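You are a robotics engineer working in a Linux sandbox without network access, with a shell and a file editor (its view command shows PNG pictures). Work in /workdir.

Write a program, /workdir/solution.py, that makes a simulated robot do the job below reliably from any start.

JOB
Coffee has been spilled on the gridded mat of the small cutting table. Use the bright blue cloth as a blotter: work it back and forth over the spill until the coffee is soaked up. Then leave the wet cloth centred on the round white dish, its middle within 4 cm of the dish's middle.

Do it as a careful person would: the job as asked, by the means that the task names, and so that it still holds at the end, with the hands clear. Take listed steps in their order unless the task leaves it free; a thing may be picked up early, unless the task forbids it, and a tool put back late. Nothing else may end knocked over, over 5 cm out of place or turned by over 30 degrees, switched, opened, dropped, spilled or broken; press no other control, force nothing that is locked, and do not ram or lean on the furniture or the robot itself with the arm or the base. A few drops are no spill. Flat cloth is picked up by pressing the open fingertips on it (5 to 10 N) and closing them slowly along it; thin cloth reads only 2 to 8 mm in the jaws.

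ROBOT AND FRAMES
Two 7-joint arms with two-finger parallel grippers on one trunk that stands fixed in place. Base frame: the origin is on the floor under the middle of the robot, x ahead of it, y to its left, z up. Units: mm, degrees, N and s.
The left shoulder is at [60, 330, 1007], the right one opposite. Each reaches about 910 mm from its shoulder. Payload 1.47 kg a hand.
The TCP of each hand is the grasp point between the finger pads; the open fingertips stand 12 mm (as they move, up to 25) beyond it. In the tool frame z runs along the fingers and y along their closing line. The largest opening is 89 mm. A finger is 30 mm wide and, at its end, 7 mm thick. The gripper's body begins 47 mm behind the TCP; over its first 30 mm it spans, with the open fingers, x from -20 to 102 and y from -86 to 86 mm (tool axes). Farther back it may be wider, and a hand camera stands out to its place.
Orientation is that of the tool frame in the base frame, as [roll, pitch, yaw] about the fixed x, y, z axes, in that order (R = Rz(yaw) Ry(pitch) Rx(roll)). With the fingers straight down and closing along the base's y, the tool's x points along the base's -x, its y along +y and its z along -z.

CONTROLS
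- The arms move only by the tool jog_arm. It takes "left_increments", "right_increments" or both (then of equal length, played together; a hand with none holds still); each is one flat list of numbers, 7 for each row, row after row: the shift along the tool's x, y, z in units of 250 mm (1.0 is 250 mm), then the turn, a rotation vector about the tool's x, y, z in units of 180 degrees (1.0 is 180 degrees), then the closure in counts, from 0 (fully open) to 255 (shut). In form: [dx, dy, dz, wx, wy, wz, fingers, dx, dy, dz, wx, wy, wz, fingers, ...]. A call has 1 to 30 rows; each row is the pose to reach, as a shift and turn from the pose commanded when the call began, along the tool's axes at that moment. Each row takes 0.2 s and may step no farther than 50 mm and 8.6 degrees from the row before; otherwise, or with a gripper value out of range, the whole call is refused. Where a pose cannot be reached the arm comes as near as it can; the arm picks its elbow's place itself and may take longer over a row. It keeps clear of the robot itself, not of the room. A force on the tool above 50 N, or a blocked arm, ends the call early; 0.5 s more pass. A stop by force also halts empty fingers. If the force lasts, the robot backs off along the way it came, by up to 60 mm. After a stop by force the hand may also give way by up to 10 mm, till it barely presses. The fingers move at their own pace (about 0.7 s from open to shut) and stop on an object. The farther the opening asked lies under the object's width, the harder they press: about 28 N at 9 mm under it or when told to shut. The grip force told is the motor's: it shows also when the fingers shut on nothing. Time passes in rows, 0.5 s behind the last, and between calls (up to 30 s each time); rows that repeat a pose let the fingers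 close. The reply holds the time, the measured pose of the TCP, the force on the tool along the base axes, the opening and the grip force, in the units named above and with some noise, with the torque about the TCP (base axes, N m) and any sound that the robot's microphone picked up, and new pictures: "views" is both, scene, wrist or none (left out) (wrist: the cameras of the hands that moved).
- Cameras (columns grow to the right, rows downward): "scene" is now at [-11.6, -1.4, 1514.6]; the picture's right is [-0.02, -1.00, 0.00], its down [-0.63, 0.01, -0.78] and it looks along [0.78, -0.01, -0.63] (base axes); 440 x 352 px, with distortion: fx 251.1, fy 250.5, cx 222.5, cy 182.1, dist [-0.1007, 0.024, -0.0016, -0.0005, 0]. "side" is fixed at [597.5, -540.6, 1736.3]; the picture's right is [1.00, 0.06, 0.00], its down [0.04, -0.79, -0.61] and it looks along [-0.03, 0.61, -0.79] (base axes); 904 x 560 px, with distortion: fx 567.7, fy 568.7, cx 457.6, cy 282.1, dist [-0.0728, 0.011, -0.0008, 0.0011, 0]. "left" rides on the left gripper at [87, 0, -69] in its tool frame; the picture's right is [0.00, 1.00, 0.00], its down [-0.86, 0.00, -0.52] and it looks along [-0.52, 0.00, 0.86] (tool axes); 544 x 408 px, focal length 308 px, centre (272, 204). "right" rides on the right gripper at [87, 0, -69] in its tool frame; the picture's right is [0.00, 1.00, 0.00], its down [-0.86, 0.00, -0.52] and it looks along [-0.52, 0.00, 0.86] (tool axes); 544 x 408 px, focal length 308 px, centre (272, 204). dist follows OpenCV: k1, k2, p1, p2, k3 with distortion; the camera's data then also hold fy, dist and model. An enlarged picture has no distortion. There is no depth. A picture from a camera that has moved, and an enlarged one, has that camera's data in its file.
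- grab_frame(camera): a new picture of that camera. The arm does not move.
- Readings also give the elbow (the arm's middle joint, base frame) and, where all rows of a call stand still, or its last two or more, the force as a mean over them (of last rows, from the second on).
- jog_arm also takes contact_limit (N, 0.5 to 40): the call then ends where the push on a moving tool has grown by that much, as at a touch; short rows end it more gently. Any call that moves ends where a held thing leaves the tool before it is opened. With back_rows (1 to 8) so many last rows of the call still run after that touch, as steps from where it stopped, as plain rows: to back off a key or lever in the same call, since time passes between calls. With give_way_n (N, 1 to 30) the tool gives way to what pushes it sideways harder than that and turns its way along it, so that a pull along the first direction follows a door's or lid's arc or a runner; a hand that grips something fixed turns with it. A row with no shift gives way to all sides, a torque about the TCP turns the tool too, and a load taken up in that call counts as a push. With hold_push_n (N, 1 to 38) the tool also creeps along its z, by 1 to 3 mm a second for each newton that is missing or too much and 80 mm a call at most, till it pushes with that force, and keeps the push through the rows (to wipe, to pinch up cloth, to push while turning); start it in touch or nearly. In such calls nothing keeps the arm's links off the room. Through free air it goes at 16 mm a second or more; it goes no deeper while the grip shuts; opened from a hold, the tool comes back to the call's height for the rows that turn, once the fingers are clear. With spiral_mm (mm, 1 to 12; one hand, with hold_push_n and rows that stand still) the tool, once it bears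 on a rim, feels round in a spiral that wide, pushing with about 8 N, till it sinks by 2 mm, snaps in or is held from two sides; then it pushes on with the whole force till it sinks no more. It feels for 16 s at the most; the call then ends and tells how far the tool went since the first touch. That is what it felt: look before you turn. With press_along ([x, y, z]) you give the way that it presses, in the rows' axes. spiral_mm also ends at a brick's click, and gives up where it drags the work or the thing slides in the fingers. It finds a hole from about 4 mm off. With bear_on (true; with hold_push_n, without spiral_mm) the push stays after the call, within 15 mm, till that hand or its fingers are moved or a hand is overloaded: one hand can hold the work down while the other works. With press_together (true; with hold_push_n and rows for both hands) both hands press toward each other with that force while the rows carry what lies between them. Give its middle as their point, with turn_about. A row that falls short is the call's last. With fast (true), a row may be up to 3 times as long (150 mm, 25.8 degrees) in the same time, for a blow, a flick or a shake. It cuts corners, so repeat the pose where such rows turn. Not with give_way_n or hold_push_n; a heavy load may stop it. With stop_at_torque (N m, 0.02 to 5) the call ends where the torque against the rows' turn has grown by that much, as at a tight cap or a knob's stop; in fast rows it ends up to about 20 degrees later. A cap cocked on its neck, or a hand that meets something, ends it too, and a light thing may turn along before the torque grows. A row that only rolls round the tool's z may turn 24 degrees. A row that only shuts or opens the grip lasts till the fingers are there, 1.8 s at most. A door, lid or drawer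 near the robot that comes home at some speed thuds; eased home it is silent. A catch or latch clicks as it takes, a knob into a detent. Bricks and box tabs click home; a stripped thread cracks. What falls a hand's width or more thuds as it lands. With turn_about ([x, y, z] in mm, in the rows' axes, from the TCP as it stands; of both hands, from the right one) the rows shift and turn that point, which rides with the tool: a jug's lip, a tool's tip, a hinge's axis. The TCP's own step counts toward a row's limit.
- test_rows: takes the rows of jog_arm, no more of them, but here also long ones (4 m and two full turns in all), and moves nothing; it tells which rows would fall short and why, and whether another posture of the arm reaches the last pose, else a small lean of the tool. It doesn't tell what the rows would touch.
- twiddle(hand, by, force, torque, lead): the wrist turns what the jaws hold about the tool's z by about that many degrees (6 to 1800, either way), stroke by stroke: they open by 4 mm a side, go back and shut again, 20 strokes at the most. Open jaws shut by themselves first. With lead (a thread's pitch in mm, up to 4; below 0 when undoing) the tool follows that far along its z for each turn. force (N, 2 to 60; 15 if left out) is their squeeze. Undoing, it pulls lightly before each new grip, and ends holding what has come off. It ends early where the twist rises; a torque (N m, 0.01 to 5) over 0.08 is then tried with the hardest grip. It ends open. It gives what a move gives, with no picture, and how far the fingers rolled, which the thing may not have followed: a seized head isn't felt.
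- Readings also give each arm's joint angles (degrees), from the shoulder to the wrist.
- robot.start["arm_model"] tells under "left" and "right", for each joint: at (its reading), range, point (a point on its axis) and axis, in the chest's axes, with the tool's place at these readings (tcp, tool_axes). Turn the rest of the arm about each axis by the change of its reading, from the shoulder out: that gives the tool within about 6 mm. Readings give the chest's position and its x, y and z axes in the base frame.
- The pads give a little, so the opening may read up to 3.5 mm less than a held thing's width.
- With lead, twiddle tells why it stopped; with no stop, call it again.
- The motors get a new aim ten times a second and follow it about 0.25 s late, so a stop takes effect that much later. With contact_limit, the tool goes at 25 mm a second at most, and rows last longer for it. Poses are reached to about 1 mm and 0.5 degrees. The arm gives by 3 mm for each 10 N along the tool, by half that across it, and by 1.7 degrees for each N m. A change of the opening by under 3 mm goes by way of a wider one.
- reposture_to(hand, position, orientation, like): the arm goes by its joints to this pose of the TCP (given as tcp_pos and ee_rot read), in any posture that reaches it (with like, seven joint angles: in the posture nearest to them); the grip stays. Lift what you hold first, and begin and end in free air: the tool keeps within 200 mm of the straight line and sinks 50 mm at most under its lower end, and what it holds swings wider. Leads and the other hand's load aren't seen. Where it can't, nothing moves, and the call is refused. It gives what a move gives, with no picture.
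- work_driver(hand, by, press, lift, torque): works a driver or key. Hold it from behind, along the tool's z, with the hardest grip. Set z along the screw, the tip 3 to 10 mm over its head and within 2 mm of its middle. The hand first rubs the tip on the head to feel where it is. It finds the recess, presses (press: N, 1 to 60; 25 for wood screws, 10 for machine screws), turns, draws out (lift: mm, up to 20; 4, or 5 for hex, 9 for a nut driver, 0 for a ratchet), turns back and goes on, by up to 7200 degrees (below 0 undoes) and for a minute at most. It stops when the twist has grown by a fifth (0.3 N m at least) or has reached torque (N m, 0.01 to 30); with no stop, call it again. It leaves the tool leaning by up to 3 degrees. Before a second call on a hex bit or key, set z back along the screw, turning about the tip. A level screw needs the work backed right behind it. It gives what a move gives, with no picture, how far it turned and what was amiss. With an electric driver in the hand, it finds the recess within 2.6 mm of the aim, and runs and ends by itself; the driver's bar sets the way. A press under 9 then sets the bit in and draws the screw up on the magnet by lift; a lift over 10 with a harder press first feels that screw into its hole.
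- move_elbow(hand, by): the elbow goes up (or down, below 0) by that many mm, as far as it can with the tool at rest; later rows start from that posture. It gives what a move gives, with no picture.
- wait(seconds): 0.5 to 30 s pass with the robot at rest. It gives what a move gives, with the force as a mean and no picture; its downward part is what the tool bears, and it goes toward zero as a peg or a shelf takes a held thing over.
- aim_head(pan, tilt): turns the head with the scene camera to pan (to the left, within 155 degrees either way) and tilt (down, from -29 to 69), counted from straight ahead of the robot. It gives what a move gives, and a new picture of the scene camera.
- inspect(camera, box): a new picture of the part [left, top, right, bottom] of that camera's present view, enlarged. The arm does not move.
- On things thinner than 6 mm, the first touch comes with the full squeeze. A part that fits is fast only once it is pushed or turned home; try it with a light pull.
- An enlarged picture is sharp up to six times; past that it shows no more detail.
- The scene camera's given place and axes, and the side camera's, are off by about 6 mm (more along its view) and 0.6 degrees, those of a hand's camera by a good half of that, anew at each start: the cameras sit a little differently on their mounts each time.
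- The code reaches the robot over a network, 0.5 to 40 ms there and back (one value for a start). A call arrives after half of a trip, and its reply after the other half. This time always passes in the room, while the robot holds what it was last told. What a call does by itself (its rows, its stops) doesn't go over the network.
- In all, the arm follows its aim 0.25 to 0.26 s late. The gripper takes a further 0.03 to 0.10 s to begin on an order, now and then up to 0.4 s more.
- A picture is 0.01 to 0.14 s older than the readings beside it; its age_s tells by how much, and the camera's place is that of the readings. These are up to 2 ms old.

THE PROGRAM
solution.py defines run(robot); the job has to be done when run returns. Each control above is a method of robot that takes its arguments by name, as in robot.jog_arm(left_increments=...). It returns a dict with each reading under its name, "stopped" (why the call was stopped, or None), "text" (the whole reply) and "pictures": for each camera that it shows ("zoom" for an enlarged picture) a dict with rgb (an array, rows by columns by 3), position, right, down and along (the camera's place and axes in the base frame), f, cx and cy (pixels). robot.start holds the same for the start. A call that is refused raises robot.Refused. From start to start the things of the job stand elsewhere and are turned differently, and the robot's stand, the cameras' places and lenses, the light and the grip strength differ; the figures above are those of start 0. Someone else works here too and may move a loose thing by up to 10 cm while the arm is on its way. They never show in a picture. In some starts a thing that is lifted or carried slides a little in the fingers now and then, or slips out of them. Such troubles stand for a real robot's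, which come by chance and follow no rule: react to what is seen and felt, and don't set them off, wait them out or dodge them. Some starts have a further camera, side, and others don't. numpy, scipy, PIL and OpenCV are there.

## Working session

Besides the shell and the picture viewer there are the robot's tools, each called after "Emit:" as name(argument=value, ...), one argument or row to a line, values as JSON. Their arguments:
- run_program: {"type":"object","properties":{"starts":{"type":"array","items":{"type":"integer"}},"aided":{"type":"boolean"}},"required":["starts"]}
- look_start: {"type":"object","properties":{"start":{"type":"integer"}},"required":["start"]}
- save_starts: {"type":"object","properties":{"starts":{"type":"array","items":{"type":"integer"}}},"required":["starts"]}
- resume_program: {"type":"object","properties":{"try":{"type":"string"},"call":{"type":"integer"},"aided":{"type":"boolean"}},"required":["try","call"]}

Start 0 reads:
clock: 0.0
left_tcp_pos: [334.8, 203.1, 1159.5]
left_ee_rot: [-180.0, 0.0, 179.9]
left_wrist_force: [-0.4, 0.4, -0.5]
left_moment: [0.02, 0.01, 0.01]
left_grip_width: 88.4
left_grip_force: 0.1
left_joint angles: [59.5, -34.0, -21.6, 112.8, -12.0, 99.2, -140.6]
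left_elbow: [14.5, 446.6, 1276.8]
right_tcp_pos: [370.1, -127.4, 1179.2]
right_ee_rot: [180.0, 0.0, -180.0]
right_wrist_force: [-0.6, 0.9, 0.7]
right_moment: [0.01, -0.03, 0.03]
right_grip_width: 89.0
right_grip_force: 0.0
right_joint angles: [58.7, -18.0, -19.5, 98.9, -6.0, 98.2, -140.7]
right_elbow: [50.2, -375.8, 1301.1]
chest position: [0.0, 0.1, 1006.9]
chest axes: [[1.0, -0.0004, 0.0], [0.0004, 1.0, 0.0], [0.0, 0.0, 1.0]]
head pan, tilt: [-0.9, 38.7]
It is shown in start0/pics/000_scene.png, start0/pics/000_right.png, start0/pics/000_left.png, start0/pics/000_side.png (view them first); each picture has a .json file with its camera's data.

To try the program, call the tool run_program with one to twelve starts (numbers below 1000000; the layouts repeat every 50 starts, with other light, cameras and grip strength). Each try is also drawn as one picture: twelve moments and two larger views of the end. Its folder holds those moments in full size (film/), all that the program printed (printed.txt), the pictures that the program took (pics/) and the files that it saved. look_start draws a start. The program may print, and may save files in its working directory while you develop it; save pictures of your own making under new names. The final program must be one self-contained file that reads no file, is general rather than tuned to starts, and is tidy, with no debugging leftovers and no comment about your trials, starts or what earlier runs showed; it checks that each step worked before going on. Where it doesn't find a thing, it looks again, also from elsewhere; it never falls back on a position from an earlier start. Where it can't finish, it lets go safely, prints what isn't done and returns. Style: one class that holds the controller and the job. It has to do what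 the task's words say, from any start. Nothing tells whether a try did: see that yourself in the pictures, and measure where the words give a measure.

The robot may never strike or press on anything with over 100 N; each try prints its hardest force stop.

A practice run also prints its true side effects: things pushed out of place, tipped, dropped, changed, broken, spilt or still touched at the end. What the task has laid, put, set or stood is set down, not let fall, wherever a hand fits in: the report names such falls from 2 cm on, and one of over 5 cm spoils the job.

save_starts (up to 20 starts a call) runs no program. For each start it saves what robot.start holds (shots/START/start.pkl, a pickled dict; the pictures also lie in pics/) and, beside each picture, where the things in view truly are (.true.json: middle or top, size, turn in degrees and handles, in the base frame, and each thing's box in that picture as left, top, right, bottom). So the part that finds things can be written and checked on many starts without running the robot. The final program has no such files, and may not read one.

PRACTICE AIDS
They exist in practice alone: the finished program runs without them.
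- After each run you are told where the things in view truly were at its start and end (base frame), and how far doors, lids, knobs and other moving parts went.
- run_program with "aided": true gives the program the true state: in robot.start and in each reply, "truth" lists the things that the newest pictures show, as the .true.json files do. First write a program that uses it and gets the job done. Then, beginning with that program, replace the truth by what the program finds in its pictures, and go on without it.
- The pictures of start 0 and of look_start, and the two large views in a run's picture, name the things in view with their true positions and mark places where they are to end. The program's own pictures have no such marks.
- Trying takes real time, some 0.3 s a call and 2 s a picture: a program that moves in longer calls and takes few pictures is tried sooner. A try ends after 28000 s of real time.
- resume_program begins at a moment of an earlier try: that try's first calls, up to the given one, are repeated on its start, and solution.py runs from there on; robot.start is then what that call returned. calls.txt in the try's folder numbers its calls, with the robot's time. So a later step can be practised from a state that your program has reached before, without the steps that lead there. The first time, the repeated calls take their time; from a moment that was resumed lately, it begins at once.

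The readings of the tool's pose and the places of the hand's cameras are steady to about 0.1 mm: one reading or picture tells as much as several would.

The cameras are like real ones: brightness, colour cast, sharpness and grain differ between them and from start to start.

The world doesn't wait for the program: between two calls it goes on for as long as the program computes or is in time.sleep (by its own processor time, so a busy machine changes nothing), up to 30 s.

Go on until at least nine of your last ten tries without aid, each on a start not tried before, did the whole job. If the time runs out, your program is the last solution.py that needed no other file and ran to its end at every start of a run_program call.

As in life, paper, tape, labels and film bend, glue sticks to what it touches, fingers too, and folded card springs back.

```bash
cd /workdir; ls -laR . | head -50; cat start0/pics/*.json; nproc; python3 -V
```

```text
.:
total 16
drwxr-xr-x  4 agent agent 4096 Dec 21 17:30 .
drwxr-xr-x 22 root  root  4096 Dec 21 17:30 ..
drwxr-xr-x  2 agent agent 4096 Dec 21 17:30 pics
drwxr-xr-x  3 agent agent 4096 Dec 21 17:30 start0

./pics:
total 8
drwxr-xr-x 2 agent agent 4096 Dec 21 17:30 .
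drwxr-xr-x 4 agent agent 4096 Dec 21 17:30 ..

./start0:
total 12
drwxr-xr-x 3 agent agent 4096 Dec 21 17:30 .
drwxr-xr-x 4 agent agent 4096 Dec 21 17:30 ..
drwxr-xr-x 2 agent agent 4096 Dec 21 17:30 pics

./start0/pics:
total 1444
drwxr-xr-x 2 agent agent   4096 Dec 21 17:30 .
drwxr-xr-x 3 agent agent   4096 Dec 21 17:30 ..
-rw-r--r-- 1 agent agent    194 Jan  1  1970 000_left.json
-rw-r--r-- 1 agent agent 271883 Jan  1  1970 000_left.png
-rw-r--r-- 1 agent agent    192 Jan  1  1970 000_right.json
-rw-r--r-- 1 agent agent 290219 Jan  1  1970 000_right.png
-rw-r--r-- 1 agent agent    273 Jan  1  1970 000_scene.json
-rw-r--r-- 1 agent agent 204544 Jan  1  1970 000_scene.png
-rw-r--r-- 1 agent agent    274 Jan  1  1970 000_side.json
-rw-r--r-- 1 agent agent 682720 Jan  1  1970 000_side.png
{"position": [247.2, 203.4, 1229.4], "right": [0.0017, 1.0, 0.0001], "down": [0.8556, -0.0015, 0.5175], "along": [0.5175, -0.0007, -0.8556], "f": 307.7, "cx": 272.0, "cy": 204.0, "age_s": 0.048}{"position": [282.8, -126.7, 1248.7], "right": [0.0018, 1.0, -0.0], "down": [0.8558, -0.0016, 0.5173], "along": [0.5173, -0.001, -0.8558], "f": 307.7, "cx": 272.0, "cy": 204.0, "age_s": 0.051}{"position": [-11.6, -1.4, 1514.6], "right": [-0.0161, -0.9999, 0.0], "down": [-0.6256, 0.0101, -0.7801], "along": [0.78, -0.0126, -0.6257], "f": 251.1, "cx": 222.5, "cy": 182.1, "fy": 250.5, "dist": [-0.1007, 0.024, -0.0016, -0.0005, 0], "model": "radial", "age_s": 0.036}{"position": [597.5, -540.6, 1736.3], "right": [0.9984, 0.0566, 0.0], "down": [0.0449, -0.7923, -0.6085], "along": [-0.0345, 0.6076, -0.7935], "f": 567.7, "cx": 457.6, "cy": 282.1, "fy": 568.7, "dist": [-0.0728, 0.011, -0.0008, 0.0011, 0], "model": "radial", "age_s": 0.016}2
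Python 3.13.15
```

View /workdir/start0/pics/000_scene.png

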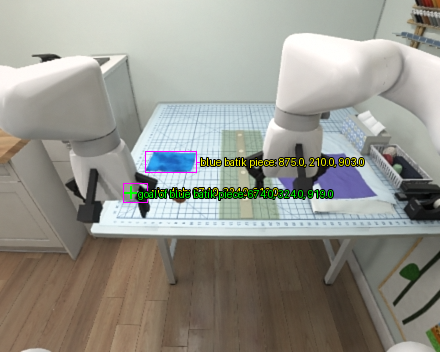

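View /workdir/start0/pics/000_side.png

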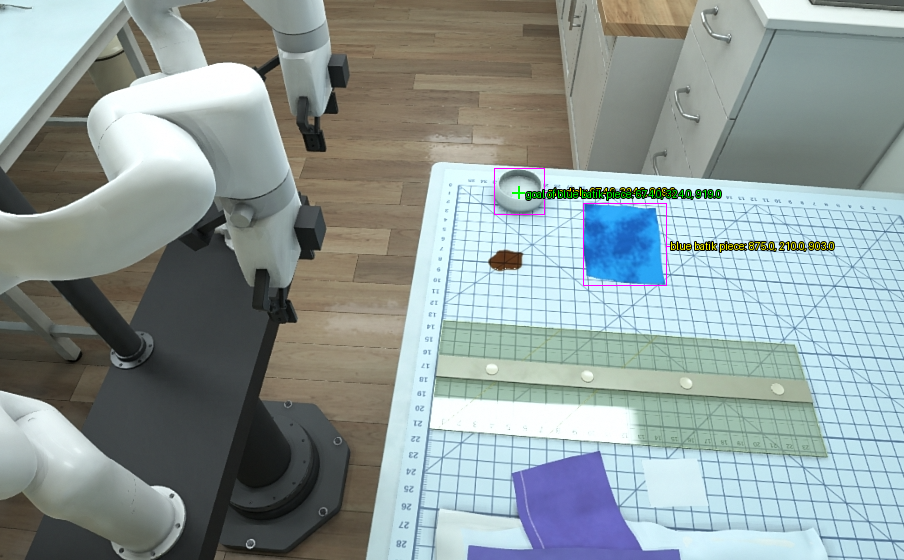

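View /workdir/start0/pics/000_left.png

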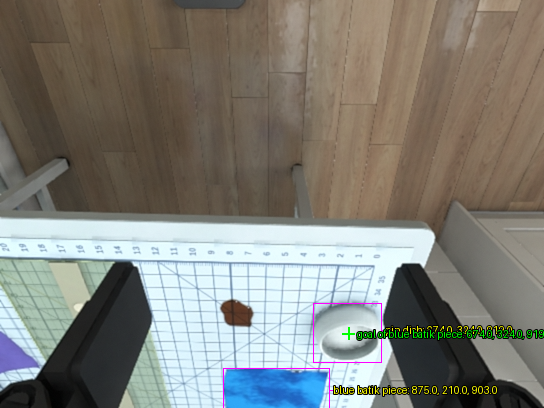

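View /workdir/start0/pics/000_right.png

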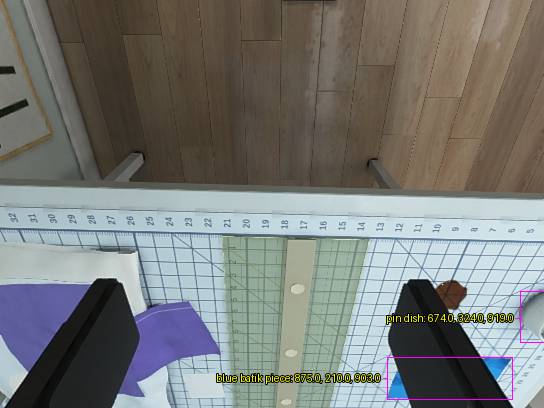

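Emit:
save_starts(
  starts=[0,1,2,3,4,5,6,7,8,9,10,11,12,13,14,15,16,17,18,19],
)

```text
shots/0: start.pkl, pics/000_scene.true.json, pics/000_right.true.json, pics/000_left.true.json, pics/000_side.true.json
shots/1: start.pkl, pics/000_scene.true.json, pics/000_right.true.json, pics/000_left.true.json, pics/000_side.true.json
shots/2: start.pkl, pics/000_scene.true.json, pics/000_right.true.json, pics/000_left.true.json, pics/000_side.true.json
shots/3: start.pkl, pics/000_scene.true.json, pics/000_right.true.json, pics/000_left.true.json, pics/000_side.true.json
shots/4: start.pkl, pics/000_scene.true.json, pics/000_right.true.json, pics/000_left.true.json, pics/000_side.true.json
shots/5: start.pkl, pics/000_scene.true.json, pics/000_right.true.json, pics/000_left.true.json, pics/000_side.true.json
shots/6: start.pkl, pics/000_scene.true.json, pics/000_right.true.json, pics/000_left.true.json, pics/000_side.true.json
shots/7: start.pkl, pics/000_scene.true.json, pics/000_right.true.json, pics/000_left.true.json, pics/000_side.true.json
shots/8: start.pkl, pics/000_scene.true.json, pics/000_right.true.json, pics/000_left.true.json, pics/000_side.true.json
shots/9: start.pkl, pics/000_scene.true.json, pics/000_right.true.json, pics/000_left.true.json, pics/000_side.true.json
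shots/10: start.pkl, pics/000_scene.true.json, pics/000_right.true.json, pics/000_left.true.json, pics/000_side.true.json
shots/11: start.pkl, pics/000_scene.true.json, pics/000_right.true.json, pics/000_left.true.json, pics/000_side.true.json
shots/12: start.pkl, pics/000_scene.true.json, pics/000_right.true.json, pics/000_left.true.json, pics/000_side.true.json
shots/13: start.pkl, pics/000_scene.true.json, pics/000_right.true.json, pics/000_left.true.json, pics/000_side.true.json
shots/14: start.pkl, pics/000_scene.true.json, pics/000_right.true.json, pics/000_left.true.json, pics/000_side.true.json
shots/15: start.pkl, pics/000_scene.true.json, pics/000_right.true.json, pics/000_left.true.json, pics/000_side.true.json
shots/16: start.pkl, pics/000_scene.true.json, pics/000_right.true.json, pics/000_left.true.json, pics/000_side.true.json
shots/17: start.pkl, pics/000_scene.true.json, pics/000_right.true.json, pics/000_left.true.json, pics/000_side.true.json
shots/18: start.pkl, pics/000_scene.true.json, pics/000_right.true.json, pics/000_left.true.json, pics/000_side.true.json
shots/19: start.pkl, pics/000_scene.true.json, pics/000_right.true.json, pics/000_left.true.json, pics/000_side.true.json
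```

```bash
cd /workdir; ls -R shots/0; for f in shots/0/pics/*.true.json; do echo $f; cat $f; echo; done; python3 -c "
import pickle
d=pickle.load(open('shots/0/start.pkl','rb'))
for k,v in d.items():
    if k=='pictures':
        for c,p in v.items(): print(c,{a:(b if a!='rgb' else b.shape) for a,b in p.items()})
    else: print(k,repr(v))
"
```

```text
shots/0:
pics
start.pkl

shots/0/pics:
000_left.json
000_left.png
000_left.true.json
000_right.json
000_right.png
000_right.true.json
000_scene.json
000_scene.png
000_scene.true.json
000_side.json
000_side.png
000_side.true.json
shots/0/pics/000_left.true.json
{"time_s": 0.0, "things": [{"name": "blue batik piece", "centre": [875.0, 210.0, 903.0], "corners": [[943.0, 110.0, 902.0], [954.0, 304.0, 906.0], [808.0, 311.0, 902.0], [798.0, 121.0, 903.0]], "top_z": 907.0, "box": [223, 368, 329, 408]}, {"name": "pin dish", "centre": [674.0, 324.0, 919.0], "size": [104.0, 104.0, 35.0], "yaw": -131.0, "tilt": 0, "foot_top_z": [902.0, 937.0], "box": [313, 303, 381, 362]}]}
shots/0/pics/000_right.true.json
{"time_s": 0.0, "things": [{"name": "blue batik piece", "centre": [875.0, 210.0, 903.0], "corners": [[943.0, 110.0, 902.0], [954.0, 304.0, 906.0], [808.0, 311.0, 902.0], [798.0, 121.0, 903.0]], "top_z": 907.0, "box": [387, 357, 512, 399]}, {"name": "pin dish", "centre": [674.0, 324.0, 919.0], "size": [104.0, 104.0, 35.0], "yaw": -131.0, "tilt": 0, "foot_top_z": [902.0, 937.0], "box": [520, 291, 544, 342]}]}
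shots/0/pics/000_scene.true.json
{"time_s": 0.0, "things": [{"name": "blue batik piece", "centre": [875.0, 210.0, 903.0], "corners": [[943.0, 110.0, 902.0], [954.0, 304.0, 906.0], [808.0, 311.0, 902.0], [798.0, 121.0, 903.0]], "top_z": 907.0, "box": [145, 151, 196, 172]}, {"name": "pin dish", "centre": [674.0, 324.0, 919.0], "size": [104.0, 104.0, 35.0], "yaw": -131.0, "tilt": 0, "foot_top_z": [902.0, 937.0], "box": [123, 183, 147, 202]}]}
shots/0/pics/000_side.true.json
{"time_s": 0.0, "things": [{"name": "blue batik piece", "centre": [875.0, 210.0, 903.0], "corners": [[943.0, 110.0, 902.0], [954.0, 304.0, 906.0], [808.0, 311.0, 902.0], [798.0, 121.0, 903.0]], "top_z": 907.0, "box": [583, 203, 666, 285]}, {"name": "pin dish", "centre": [674.0, 324.0, 919.0], "size": [104.0, 104.0, 35.0], "yaw": -131.0, "tilt": 0, "foot_top_z": [902.0, 937.0], "box": [494, 168, 544, 214]}]}
stopped None
text 'clock: 0.0\nleft_tcp_pos: [334.8, 203.1, 1159.5]\nleft_ee_rot: [-180.0, 0.0, 179.9]\nleft_wrist_force: [-0.4, 0.4, -0.5]\nleft_moment: [0.02, 0.01, 0.01]\nleft_grip_width: 88.4\nleft_grip_force: 0.1\nleft_joint angles: [59.5, -34.0, -21.6, 112.8, -12.0, 99.2, -140.6]\nleft_elbow: [14.5, 446.6, 1276.8]\nright_tcp_pos: [370.1, -127.4, 1179.2]\nright_ee_rot: [180.0, 0.0, -180.0]\nright_wrist_force: [-0.6, 0.9, 0.7]\nright_moment: [0.01, -0.03, 0.03]\nright_grip_width: 89.0\nright_grip_force: 0.0\nright_joint angles: [58.7, -18.0, -19.5, 98.9, -6.0, 98.2, -140.7]\nright_elbow: [50.2, -375.8, 1301.1]\nchest position: [0.0, 0.1, 1006.9]\nchest axes: [[1.0, -0.0004, 0.0], [0.0004, 1.0, 0.0], [0.0, 0.0, 1.0]]\nhead pan, tilt: [-0.9, 38.7]'
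clock 0.0
left_tcp_pos [334.8, 203.1, 1159.5]
left_ee_rot [-180.0, 0.0, 179.9]
left_wrist_force [-0.4, 0.4, -0.5]
left_moment [0.02, 0.01, 0.01]
left_grip_width 88.4
left_grip_force 0.1
left_joint angles [59.5, -34.0, -21.6, 112.8, -12.0, 99.2, -140.6]
left_elbow [14.5, 446.6, 1276.8]
right_tcp_pos [370.1, -127.4, 1179.2]
right_ee_rot [180.0, 0.0, -180.0]
right_wrist_force [-0.6, 0.9, 0.7]
right_moment [0.01, -0.03, 0.03]
right_grip_width 89.0
right_grip_force 0.0
right_joint angles [58.7, -18.0, -19.5, 98.9, -6.0, 98.2, -140.7]
right_elbow [50.2, -375.8, 1301.1]
chest position [0.0, 0.1, 1006.9]
chest axes [[1.0, -0.0004, 0.0], [0.0004, 1.0, 0.0], [0.0, 0.0, 1.0]]
head pan, tilt [-0.9, 38.7]
scene {'position': array([-1.1600e+01, -1.4000e+00,  1.5146e+03]), 'right': array([-0.0161, -0.9999,  0.    ]), 'down': array([-0.6256,  0.0101, -0.7801]), 'along': array([ 0.78  , -0.0126, -0.6257]), 'f': 251.1, 'cx': 222.5, 'cy': 182.1, 'fy': 250.5, 'dist': array([-0.1007,  0.024 , -0.0016, -0.0005,  0.    ]), 'model': 'radial', 'age_s': 0.036, 'rgb': (352, 440, 3)}
right {'position': array([ 282.8, -126.7, 1248.7]), 'right': array([ 0.0018,  1.    , -0.    ]), 'down': array([ 0.8558, -0.0016,  0.5173]), 'along': array([ 0.5173, -0.001 , -0.8558]), 'f': 307.7, 'cx': 272.0, 'cy': 204.0, 'age_s': 0.051, 'rgb': (408, 544, 3)}
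left {'position': array([ 247.2,  203.4, 1229.4]), 'right': array([1.7e-03, 1.0e+00, 1.0e-04]), 'down': array([ 0.8556, -0.0015,  0.5175]), 'along': array([ 5.175e-01, -7.000e-04, -8.556e-01]), 'f': 307.7, 'cx': 272.0, 'cy': 204.0, 'age_s': 0.048, 'rgb': (408, 544, 3)}
side {'position': array([ 597.5, -540.6, 1736.3]), 'right': array([0.9984, 0.0566, 0.    ]), 'down': array([ 0.0449, -0.7923, -0.6085]), 'along': array([-0.0345,  0.6076, -0.7935]), 'f': 567.7, 'cx': 457.6, 'cy': 282.1, 'fy': 568.7, 'dist': array([-0.0728,  0.011 , -0.0008,  0.0011,  0.    ]), 'model': 'radial', 'age_s': 0.016, 'rgb': (560, 904, 3)}
arm_model {'left': {'at': [59.54, -34.04, -21.57, 112.77, -12.03, 99.17, -140.57], 'range': [[-175.0, 175.0], [-116.0, 118.0], [-175.0, 175.0], [-3.0, 181.0], [-175.0, 175.0], [-95.0, 178.0], [-175.0, 175.0]], 'point': [[60.0, 330.0, 0.0], [60.0, 330.0, 0.0], [-23.1, 471.4, 242.8], [14.0, 446.3, 270.1], [276.0, 251.6, 399.5], [276.0, 251.6, 399.5], [334.7, 203.3, 302.5]], 'axis': [[0.0, 0.0, -1.0], [0.862, 0.5069, 0.0], [0.2838, -0.4825, -0.8286], [0.6472, 0.734, -0.2058], [-0.7622, 0.6274, -0.1593], [0.6355, 0.7721, 0.0], [0.0, 0.0, 1.0]], 'slides': [False, False, False, False, False, False, False], 'tcp': [334.7, 203.3, 152.7], 'tool_axes': [[-1.0, 0.0005, 0.0], [0.0005, 1.0, 0.0], [0.0, 0.0, -1.0]]}, 'right': {'at': [58.71, -18.04, -19.51, 98.85, -6.0, 98.17, -140.74], 'range': [[-175.0, 175.0], [-116.0, 118.0], [-175.0, 175.0], [-3.0, 181.0], [-175.0, 175.0], [-95.0, 178.0], [-175.0, 175.0]], 'point': [[60.0, -330.0, 0.0], [60.0, -330.0, 0.0], [12.9, -407.5, 278.6], [52.3, -376.4, 293.9], [311.5, -175.2, 418.9], [311.5, -175.2, 418.9], [370.4, -127.1, 321.9]], 'axis': [[0.0, 0.0, 1.0], [-0.8546, 0.5194, 0.0], [-0.1608, -0.2646, 0.9508], [-0.6405, 0.7609, 0.1034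], [0.7667, 0.6261, 0.1421], [-0.6325, 0.7746, 0.0], [0.0, 0.0, -1.0]], 'slides': [False, False, False, False, False, False, False], 'tcp': [370.4, -127.1, 172.1], 'tool_axes': [[-1.0, 0.0004, 0.0], [0.0004, 1.0, 0.0], [0.0, 0.0, -1.0]]}}
```

```bash
cd /workdir; cat > summ.py <<'E'
import pickle, json, glob, os, sys
import numpy as np
from PIL import Image, ImageDraw
ids=sorted(int(x) for x in os.listdir('shots'))
for i in ids:
    d=pickle.load(open(f'shots/{i}/start.pkl','rb'))
    th={}
    for f in glob.glob(f'shots/{i}/pics/*.true.json'):
        for t in json.load(open(f))['things']: th[t['name']]=t
    print(i, list(d['pictures']), d['left_tcp_pos'], d['right_tcp_pos'], d['head pan, tilt'], d['chest position'])
    for n,t in th.items(): print('    ',{k:v for k,v in t.items() if k!='box'})
E
python3 summ.py
cat > mont.py <<'E'
import sys, pickle
import numpy as np
from PIL import Image, ImageDraw
cam=sys.argv[1]; ids=[int(x) for x in sys.argv[3].split(',')]; cols=int(sys.argv[4])
ims=[]
for i in ids:
    d=pickle.load(open(f'shots/{i}/start.pkl','rb'))
    if cam in d['pictures']:
        im=Image.fromarray(d['pictures'][cam]['rgb']); ImageDraw.Draw(im).text((5,5),str(i),fill=(255,0,0)); ims.append(im)
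w,h=ims[0].size
rows=(len(ims)+cols-1)//cols
M=Image.new('RGB',(w*cols,h*rows))
for k,im in enumerate(ims): M.paste(im,((k%cols)*w,(k//cols)*h))
M.save(sys.argv[2])
E
python3 mont.py scene m_scene.png 0,1,2,3,4,5,6,7,8,9,10,11,12,13,14,15,16,17,18,19 4
```

```text
0 ['scene', 'right', 'left', 'side'] [334.8, 203.1, 1159.5] [370.1, -127.4, 1179.2] [-0.9, 38.7] [0.0, 0.1, 1006.9]
     {'name': 'blue batik piece', 'centre': [875.0, 210.0, 903.0], 'corners': [[943.0, 110.0, 902.0], [954.0, 304.0, 906.0], [808.0, 311.0, 902.0], [798.0, 121.0, 903.0]], 'top_z': 907.0}
     {'name': 'pin dish', 'centre': [674.0, 324.0, 919.0], 'size': [104.0, 104.0, 35.0], 'yaw': -131.0, 'tilt': 0, 'foot_top_z': [902.0, 937.0]}
1 ['scene', 'right', 'left', 'side'] [331.5, 208.3, 1159.2] [362.4, -148.0, 1152.2] [-3.6, 43.6] [-0.0, 0.1, 1007.1]
     {'name': 'blue batik piece', 'centre': [875.0, 210.0, 903.0], 'corners': [[943.0, 110.0, 902.0], [954.0, 304.0, 906.0], [808.0, 311.0, 902.0], [798.0, 121.0, 903.0]], 'top_z': 907.0}
     {'name': 'pin dish', 'centre': [731.0, 289.0, 919.0], 'size': [104.0, 104.0, 35.0], 'yaw': -126.0, 'tilt': 0, 'foot_top_z': [902.0, 937.0]}
2 ['scene', 'right', 'left', 'side'] [340.0, 193.7, 1151.5] [368.6, -132.2, 1113.1] [2.7, 35.5] [-0.1, -0.0, 1007.0]
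     {'name': 'blue batik piece', 'centre': [925.0, 160.0, 903.0], 'corners': [[993.0, 60.0, 902.0], [1004.0, 254.0, 906.0], [858.0, 261.0, 902.0], [848.0, 71.0, 903.0]], 'top_z': 907.0}
     {'name': 'pin dish', 'centre': [772.0, 306.0, 919.0], 'size': [104.0, 104.0, 35.0], 'yaw': 17.0, 'tilt': 0, 'foot_top_z': [902.0, 937.0]}
3 ['scene', 'right', 'left', 'side'] [365.7, 140.0, 1206.3] [360.4, -153.6, 1167.1] [4.0, 50.2] [0.0, 0.1, 1007.0]
     {'name': 'blue batik piece', 'centre': [875.0, 210.0, 903.0], 'corners': [[943.0, 110.0, 902.0], [954.0, 304.0, 906.0], [808.0, 311.0, 902.0], [798.0, 121.0, 903.0]], 'top_z': 907.0}
     {'name': 'pin dish', 'centre': [662.0, 288.0, 919.0], 'size': [104.0, 104.0, 35.0], 'yaw': -155.0, 'tilt': 0, 'foot_top_z': [902.0, 937.0]}
4 ['scene', 'right', 'left', 'side'] [354.0, 167.1, 1166.3] [344.6, -185.9, 1186.5] [-0.7, 34.5] [-0.1, -0.1, 1006.8]
     {'name': 'blue batik piece', 'centre': [875.0, 160.0, 903.0], 'corners': [[943.0, 60.0, 902.0], [954.0, 254.0, 906.0], [808.0, 261.0, 902.0], [798.0, 71.0, 903.0]], 'top_z': 907.0}
     {'name': 'pin dish', 'centre': [585.0, 247.0, 919.0], 'size': [104.0, 104.0, 35.0], 'yaw': 166.0, 'tilt': 0, 'foot_top_z': [902.0, 937.0]}
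5 ['scene', 'right', 'left', 'side'] [346.1, 183.0, 1162.8] [380.0, -94.3, 1172.1] [-0.5, 50.3] [0.0, -0.2, 1007.0]
     {'name': 'blue batik piece', 'centre': [825.0, 210.0, 903.0], 'corners': [[893.0, 111.0, 902.0], [904.0, 304.0, 906.0], [758.0, 311.0, 902.0], [748.0, 121.0, 903.0]], 'top_z': 907.0}
     {'name': 'pin dish', 'centre': [658.0, 363.0, 919.0], 'size': [104.0, 104.0, 35.0], 'yaw': 141.0, 'tilt': 0, 'foot_top_z': [902.0, 937.0]}
6 ['scene', 'right', 'left', 'side'] [354.2, 166.8, 1174.1] [363.3, -146.2, 1137.5] [0.3, 35.5] [-0.1, -0.2, 1007.1]
     {'name': 'blue batik piece', 'centre': [825.0, 160.0, 903.0], 'corners': [[893.0, 61.0, 902.0], [904.0, 254.0, 906.0], [758.0, 261.0, 902.0], [748.0, 71.0, 903.0]], 'top_z': 907.0}
     {'name': 'pin dish', 'centre': [630.0, 249.0, 919.0], 'size': [104.0, 104.0, 35.0], 'yaw': -129.0, 'tilt': 0, 'foot_top_z': [902.0, 937.0]}
7 ['scene', 'right', 'left', 'side'] [338.0, 197.9, 1139.5] [380.8, -91.3, 1164.1] [-0.8, 27.5] [-0.1, -0.1, 1007.1]
     {'name': 'blue batik piece', 'centre': [875.0, 260.0, 903.0], 'corners': [[943.0, 161.0, 902.0], [954.0, 354.0, 906.0], [808.0, 361.0, 902.0], [798.0, 171.0, 903.0]], 'top_z': 907.0}
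     {'name': 'pin dish', 'centre': [663.0, 359.0, 919.0], 'size': [104.0, 104.0, 35.0], 'yaw': 147.0, 'tilt': 0, 'foot_top_z': [902.0, 937.0]}
8 ['scene', 'right', 'left', 'side'] [386.8, 253.7, 1117.7] [371.6, -123.5, 1163.9] [5.0, 37.6] [0.2, 0.1, 1007.1]
     {'name': 'blue batik piece', 'centre': [875.0, 210.0, 903.0], 'corners': [[943.0, 110.0, 902.0], [954.0, 304.0, 906.0], [808.0, 311.0, 902.0], [798.0, 121.0, 903.0]], 'top_z': 907.0}
     {'name': 'pin dish', 'centre': [686.0, 360.0, 919.0], 'size': [104.0, 104.0, 35.0], 'yaw': -34.0, 'tilt': 0, 'foot_top_z': [902.0, 937.0]}
9 ['scene', 'right', 'left', 'side'] [362.3, 149.0, 1179.5] [361.3, -151.3, 1211.1] [-4.5, 51.1] [0.0, 0.0, 1007.0]
     {'name': 'blue batik piece', 'centre': [925.0, 160.0, 903.0], 'corners': [[993.0, 60.0, 902.0], [1004.0, 254.0, 906.0], [858.0, 261.0, 902.0], [848.0, 71.0, 903.0]], 'top_z': 907.0}
     {'name': 'pin dish', 'centre': [758.0, 306.0, 919.0], 'size': [104.0, 104.0, 35.0], 'yaw': 75.0, 'tilt': 0, 'foot_top_z': [902.0, 937.0]}
10 ['scene', 'right', 'left', 'side'] [358.9, 156.1, 1127.6] [377.9, -101.9, 1205.5] [4.7, 53.1] [0.1, 0.1, 1006.9]
     {'name': 'blue batik piece', 'centre': [875.0, 210.0, 903.0], 'corners': [[943.0, 110.0, 902.0], [954.0, 304.0, 906.0], [808.0, 311.0, 902.0], [798.0, 121.0, 903.0]], 'top_z': 907.0}
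     {'name': 'pin dish', 'centre': [576.0, 328.0, 919.0], 'size': [104.0, 104.0, 35.0], 'yaw': -157.0, 'tilt': 0, 'foot_top_z': [902.0, 937.0]}
11 ['scene', 'right', 'left', 'side'] [359.8, 154.9, 1215.0] [370.0, -128.1, 1125.0] [7.3, 42.8] [0.0, 0.2, 1007.0]
     {'name': 'blue batik piece', 'centre': [875.0, 210.0, 903.0], 'corners': [[943.0, 110.0, 902.0], [954.0, 304.0, 906.0], [808.0, 311.0, 902.0], [798.0, 121.0, 903.0]], 'top_z': 907.0}
     {'name': 'pin dish', 'centre': [672.0, 338.0, 919.0], 'size': [104.0, 104.0, 35.0], 'yaw': 74.0, 'tilt': 0, 'foot_top_z': [902.0, 937.0]}
12 ['scene', 'right', 'left', 'side'] [344.8, 185.4, 1194.3] [371.6, -123.6, 1144.1] [4.3, 36.6] [0.0, 0.0, 1007.0]
     {'name': 'blue batik piece', 'centre': [875.0, 210.0, 903.0], 'corners': [[943.0, 111.0, 902.0], [954.0, 304.0, 906.0], [808.0, 311.0, 902.0], [798.0, 121.0, 903.0]], 'top_z': 907.0}
     {'name': 'pin dish', 'centre': [745.0, 261.0, 919.0], 'size': [104.0, 104.0, 35.0], 'yaw': 8.0, 'tilt': 0, 'foot_top_z': [902.0, 937.0]}
13 ['scene', 'right', 'left', 'side'] [416.4, 202.3, 1133.6] [365.1, -141.0, 1123.7] [12.0, 47.6] [-0.1, -0.0, 1007.0]
     {'name': 'blue batik piece', 'centre': [875.0, 210.0, 903.0], 'corners': [[943.0, 110.0, 902.0], [954.0, 304.0, 906.0], [808.0, 311.0, 902.0], [798.0, 121.0, 903.0]], 'top_z': 907.0}
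     {'name': 'pin dish', 'centre': [598.0, 280.0, 919.0], 'size': [104.0, 104.0, 35.0], 'yaw': 64.0, 'tilt': 0, 'foot_top_z': [902.0, 937.0]}
14 ['scene', 'right', 'left', 'side'] [367.3, 281.5, 1144.4] [377.0, -105.6, 1133.4] [13.7, 44.8] [-0.1, -0.0, 1006.9]
     {'name': 'blue batik piece', 'centre': [925.0, 260.0, 903.0], 'corners': [[993.0, 160.0, 902.0], [1004.0, 354.0, 906.0], [858.0, 361.0, 902.0], [848.0, 171.0, 903.0]], 'top_z': 907.0}
     {'name': 'pin dish', 'centre': [628.0, 403.0, 919.0], 'size': [104.0, 104.0, 35.0], 'yaw': 172.0, 'tilt': 0, 'foot_top_z': [902.0, 937.0]}
15 ['scene', 'right', 'left', 'side'] [327.8, 214.1, 1160.3] [364.9, -142.2, 1112.2] [10.6, 55.2] [0.1, -0.0, 1007.0]
     {'name': 'blue batik piece', 'centre': [875.0, 210.0, 903.0], 'corners': [[943.0, 110.0, 902.0], [954.0, 304.0, 906.0], [808.0, 311.0, 902.0], [798.0, 121.0, 903.0]], 'top_z': 907.0}
     {'name': 'pin dish', 'centre': [571.0, 329.0, 919.0], 'size': [104.0, 104.0, 35.0], 'yaw': 62.0, 'tilt': 0, 'foot_top_z': [902.0, 937.0]}
16 ['scene', 'right', 'left', 'side'] [405.5, 223.8, 1188.8] [383.3, -80.4, 1198.1] [-0.9, 46.2] [0.2, 0.1, 1006.9]
     {'name': 'blue batik piece', 'centre': [825.0, 260.0, 903.0], 'corners': [[893.0, 161.0, 902.0], [904.0, 354.0, 906.0], [758.0, 361.0, 902.0], [748.0, 171.0, 903.0]], 'top_z': 907.0}
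     {'name': 'pin dish', 'centre': [633.0, 349.0, 919.0], 'size': [104.0, 104.0, 35.0], 'yaw': 59.0, 'tilt': 0, 'foot_top_z': [902.0, 937.0]}
17 ['scene', 'right', 'left', 'side'] [360.8, 151.5, 1153.6] [369.6, -129.8, 1111.5] [6.7, 43.2] [-0.1, -0.1, 1007.1]
     {'name': 'blue batik piece', 'centre': [925.0, 160.0, 903.0], 'corners': [[993.0, 60.0, 902.0], [1004.0, 254.0, 906.0], [858.0, 261.0, 902.0], [848.0, 71.0, 903.0]], 'top_z': 907.0}
     {'name': 'pin dish', 'centre': [634.0, 291.0, 919.0], 'size': [104.0, 104.0, 35.0], 'yaw': -133.0, 'tilt': 0, 'foot_top_z': [902.0, 937.0]}
18 ['scene', 'right', 'left', 'side'] [349.2, 177.5, 1127.7] [374.1, -115.8, 1137.8] [7.2, 31.9] [0.1, 0.0, 1007.1]
     {'name': 'blue batik piece', 'centre': [875.0, 260.0, 903.0], 'corners': [[943.0, 161.0, 902.0], [954.0, 354.0, 906.0], [808.0, 361.0, 902.0], [798.0, 171.0, 903.0]], 'top_z': 907.0}
     {'name': 'pin dish', 'centre': [605.0, 356.0, 919.0], 'size': [104.0, 104.0, 35.0], 'yaw': 47.0, 'tilt': 0, 'foot_top_z': [902.0, 937.0]}
19 ['scene', 'right', 'left', 'side'] [358.0, 159.0, 1120.1] [370.1, -127.3, 1203.5] [7.5, 30.9] [-0.1, 0.1, 1007.0]
     {'name': 'blue batik piece', 'centre': [875.0, 160.0, 903.0], 'corners': [[943.0, 60.0, 902.0], [954.0, 254.0, 906.0], [808.0, 261.0, 902.0], [798.0, 71.0, 903.0]], 'top_z': 907.0}
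     {'name': 'pin dish', 'centre': [625.0, 293.0, 919.0], 'size': [104.0, 104.0, 35.0], 'yaw': -114.0, 'tilt': 0, 'foot_top_z': [902.0, 937.0]}
```

View /workdir/m_scene.png

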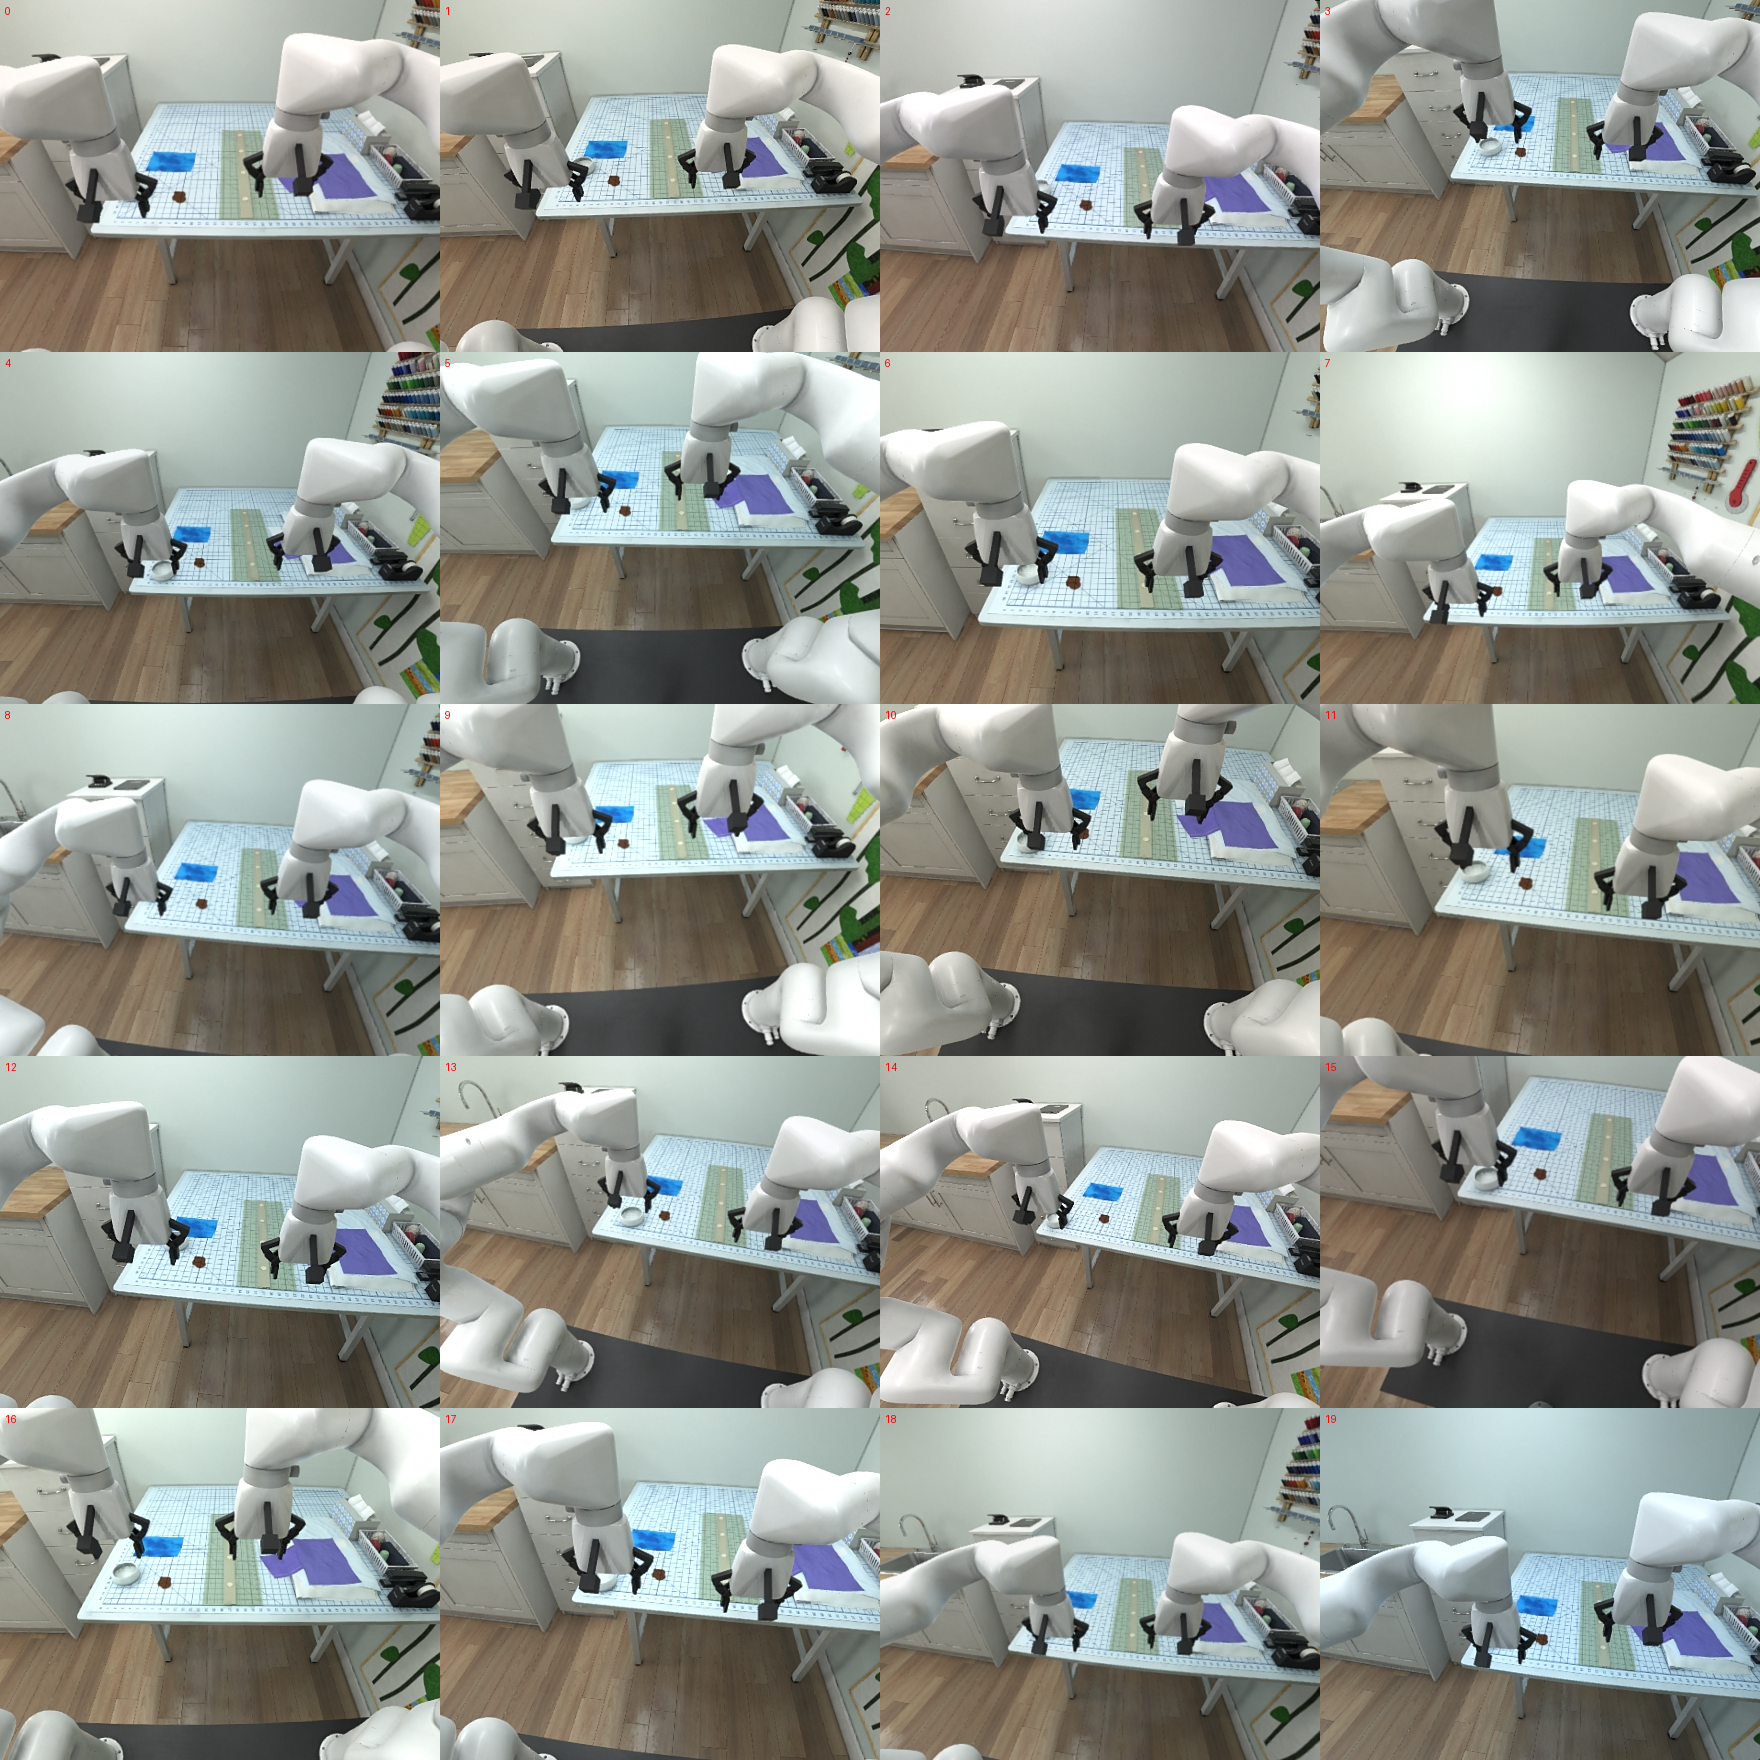

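```bash
cd /workdir; python3 mont.py side m_side.png 1,2,3,4,5,6,12,14 2; python3 mont.py left m_left.png 1,2,3,4,5,6,12,14,17 3
```

```text
(no output)
```

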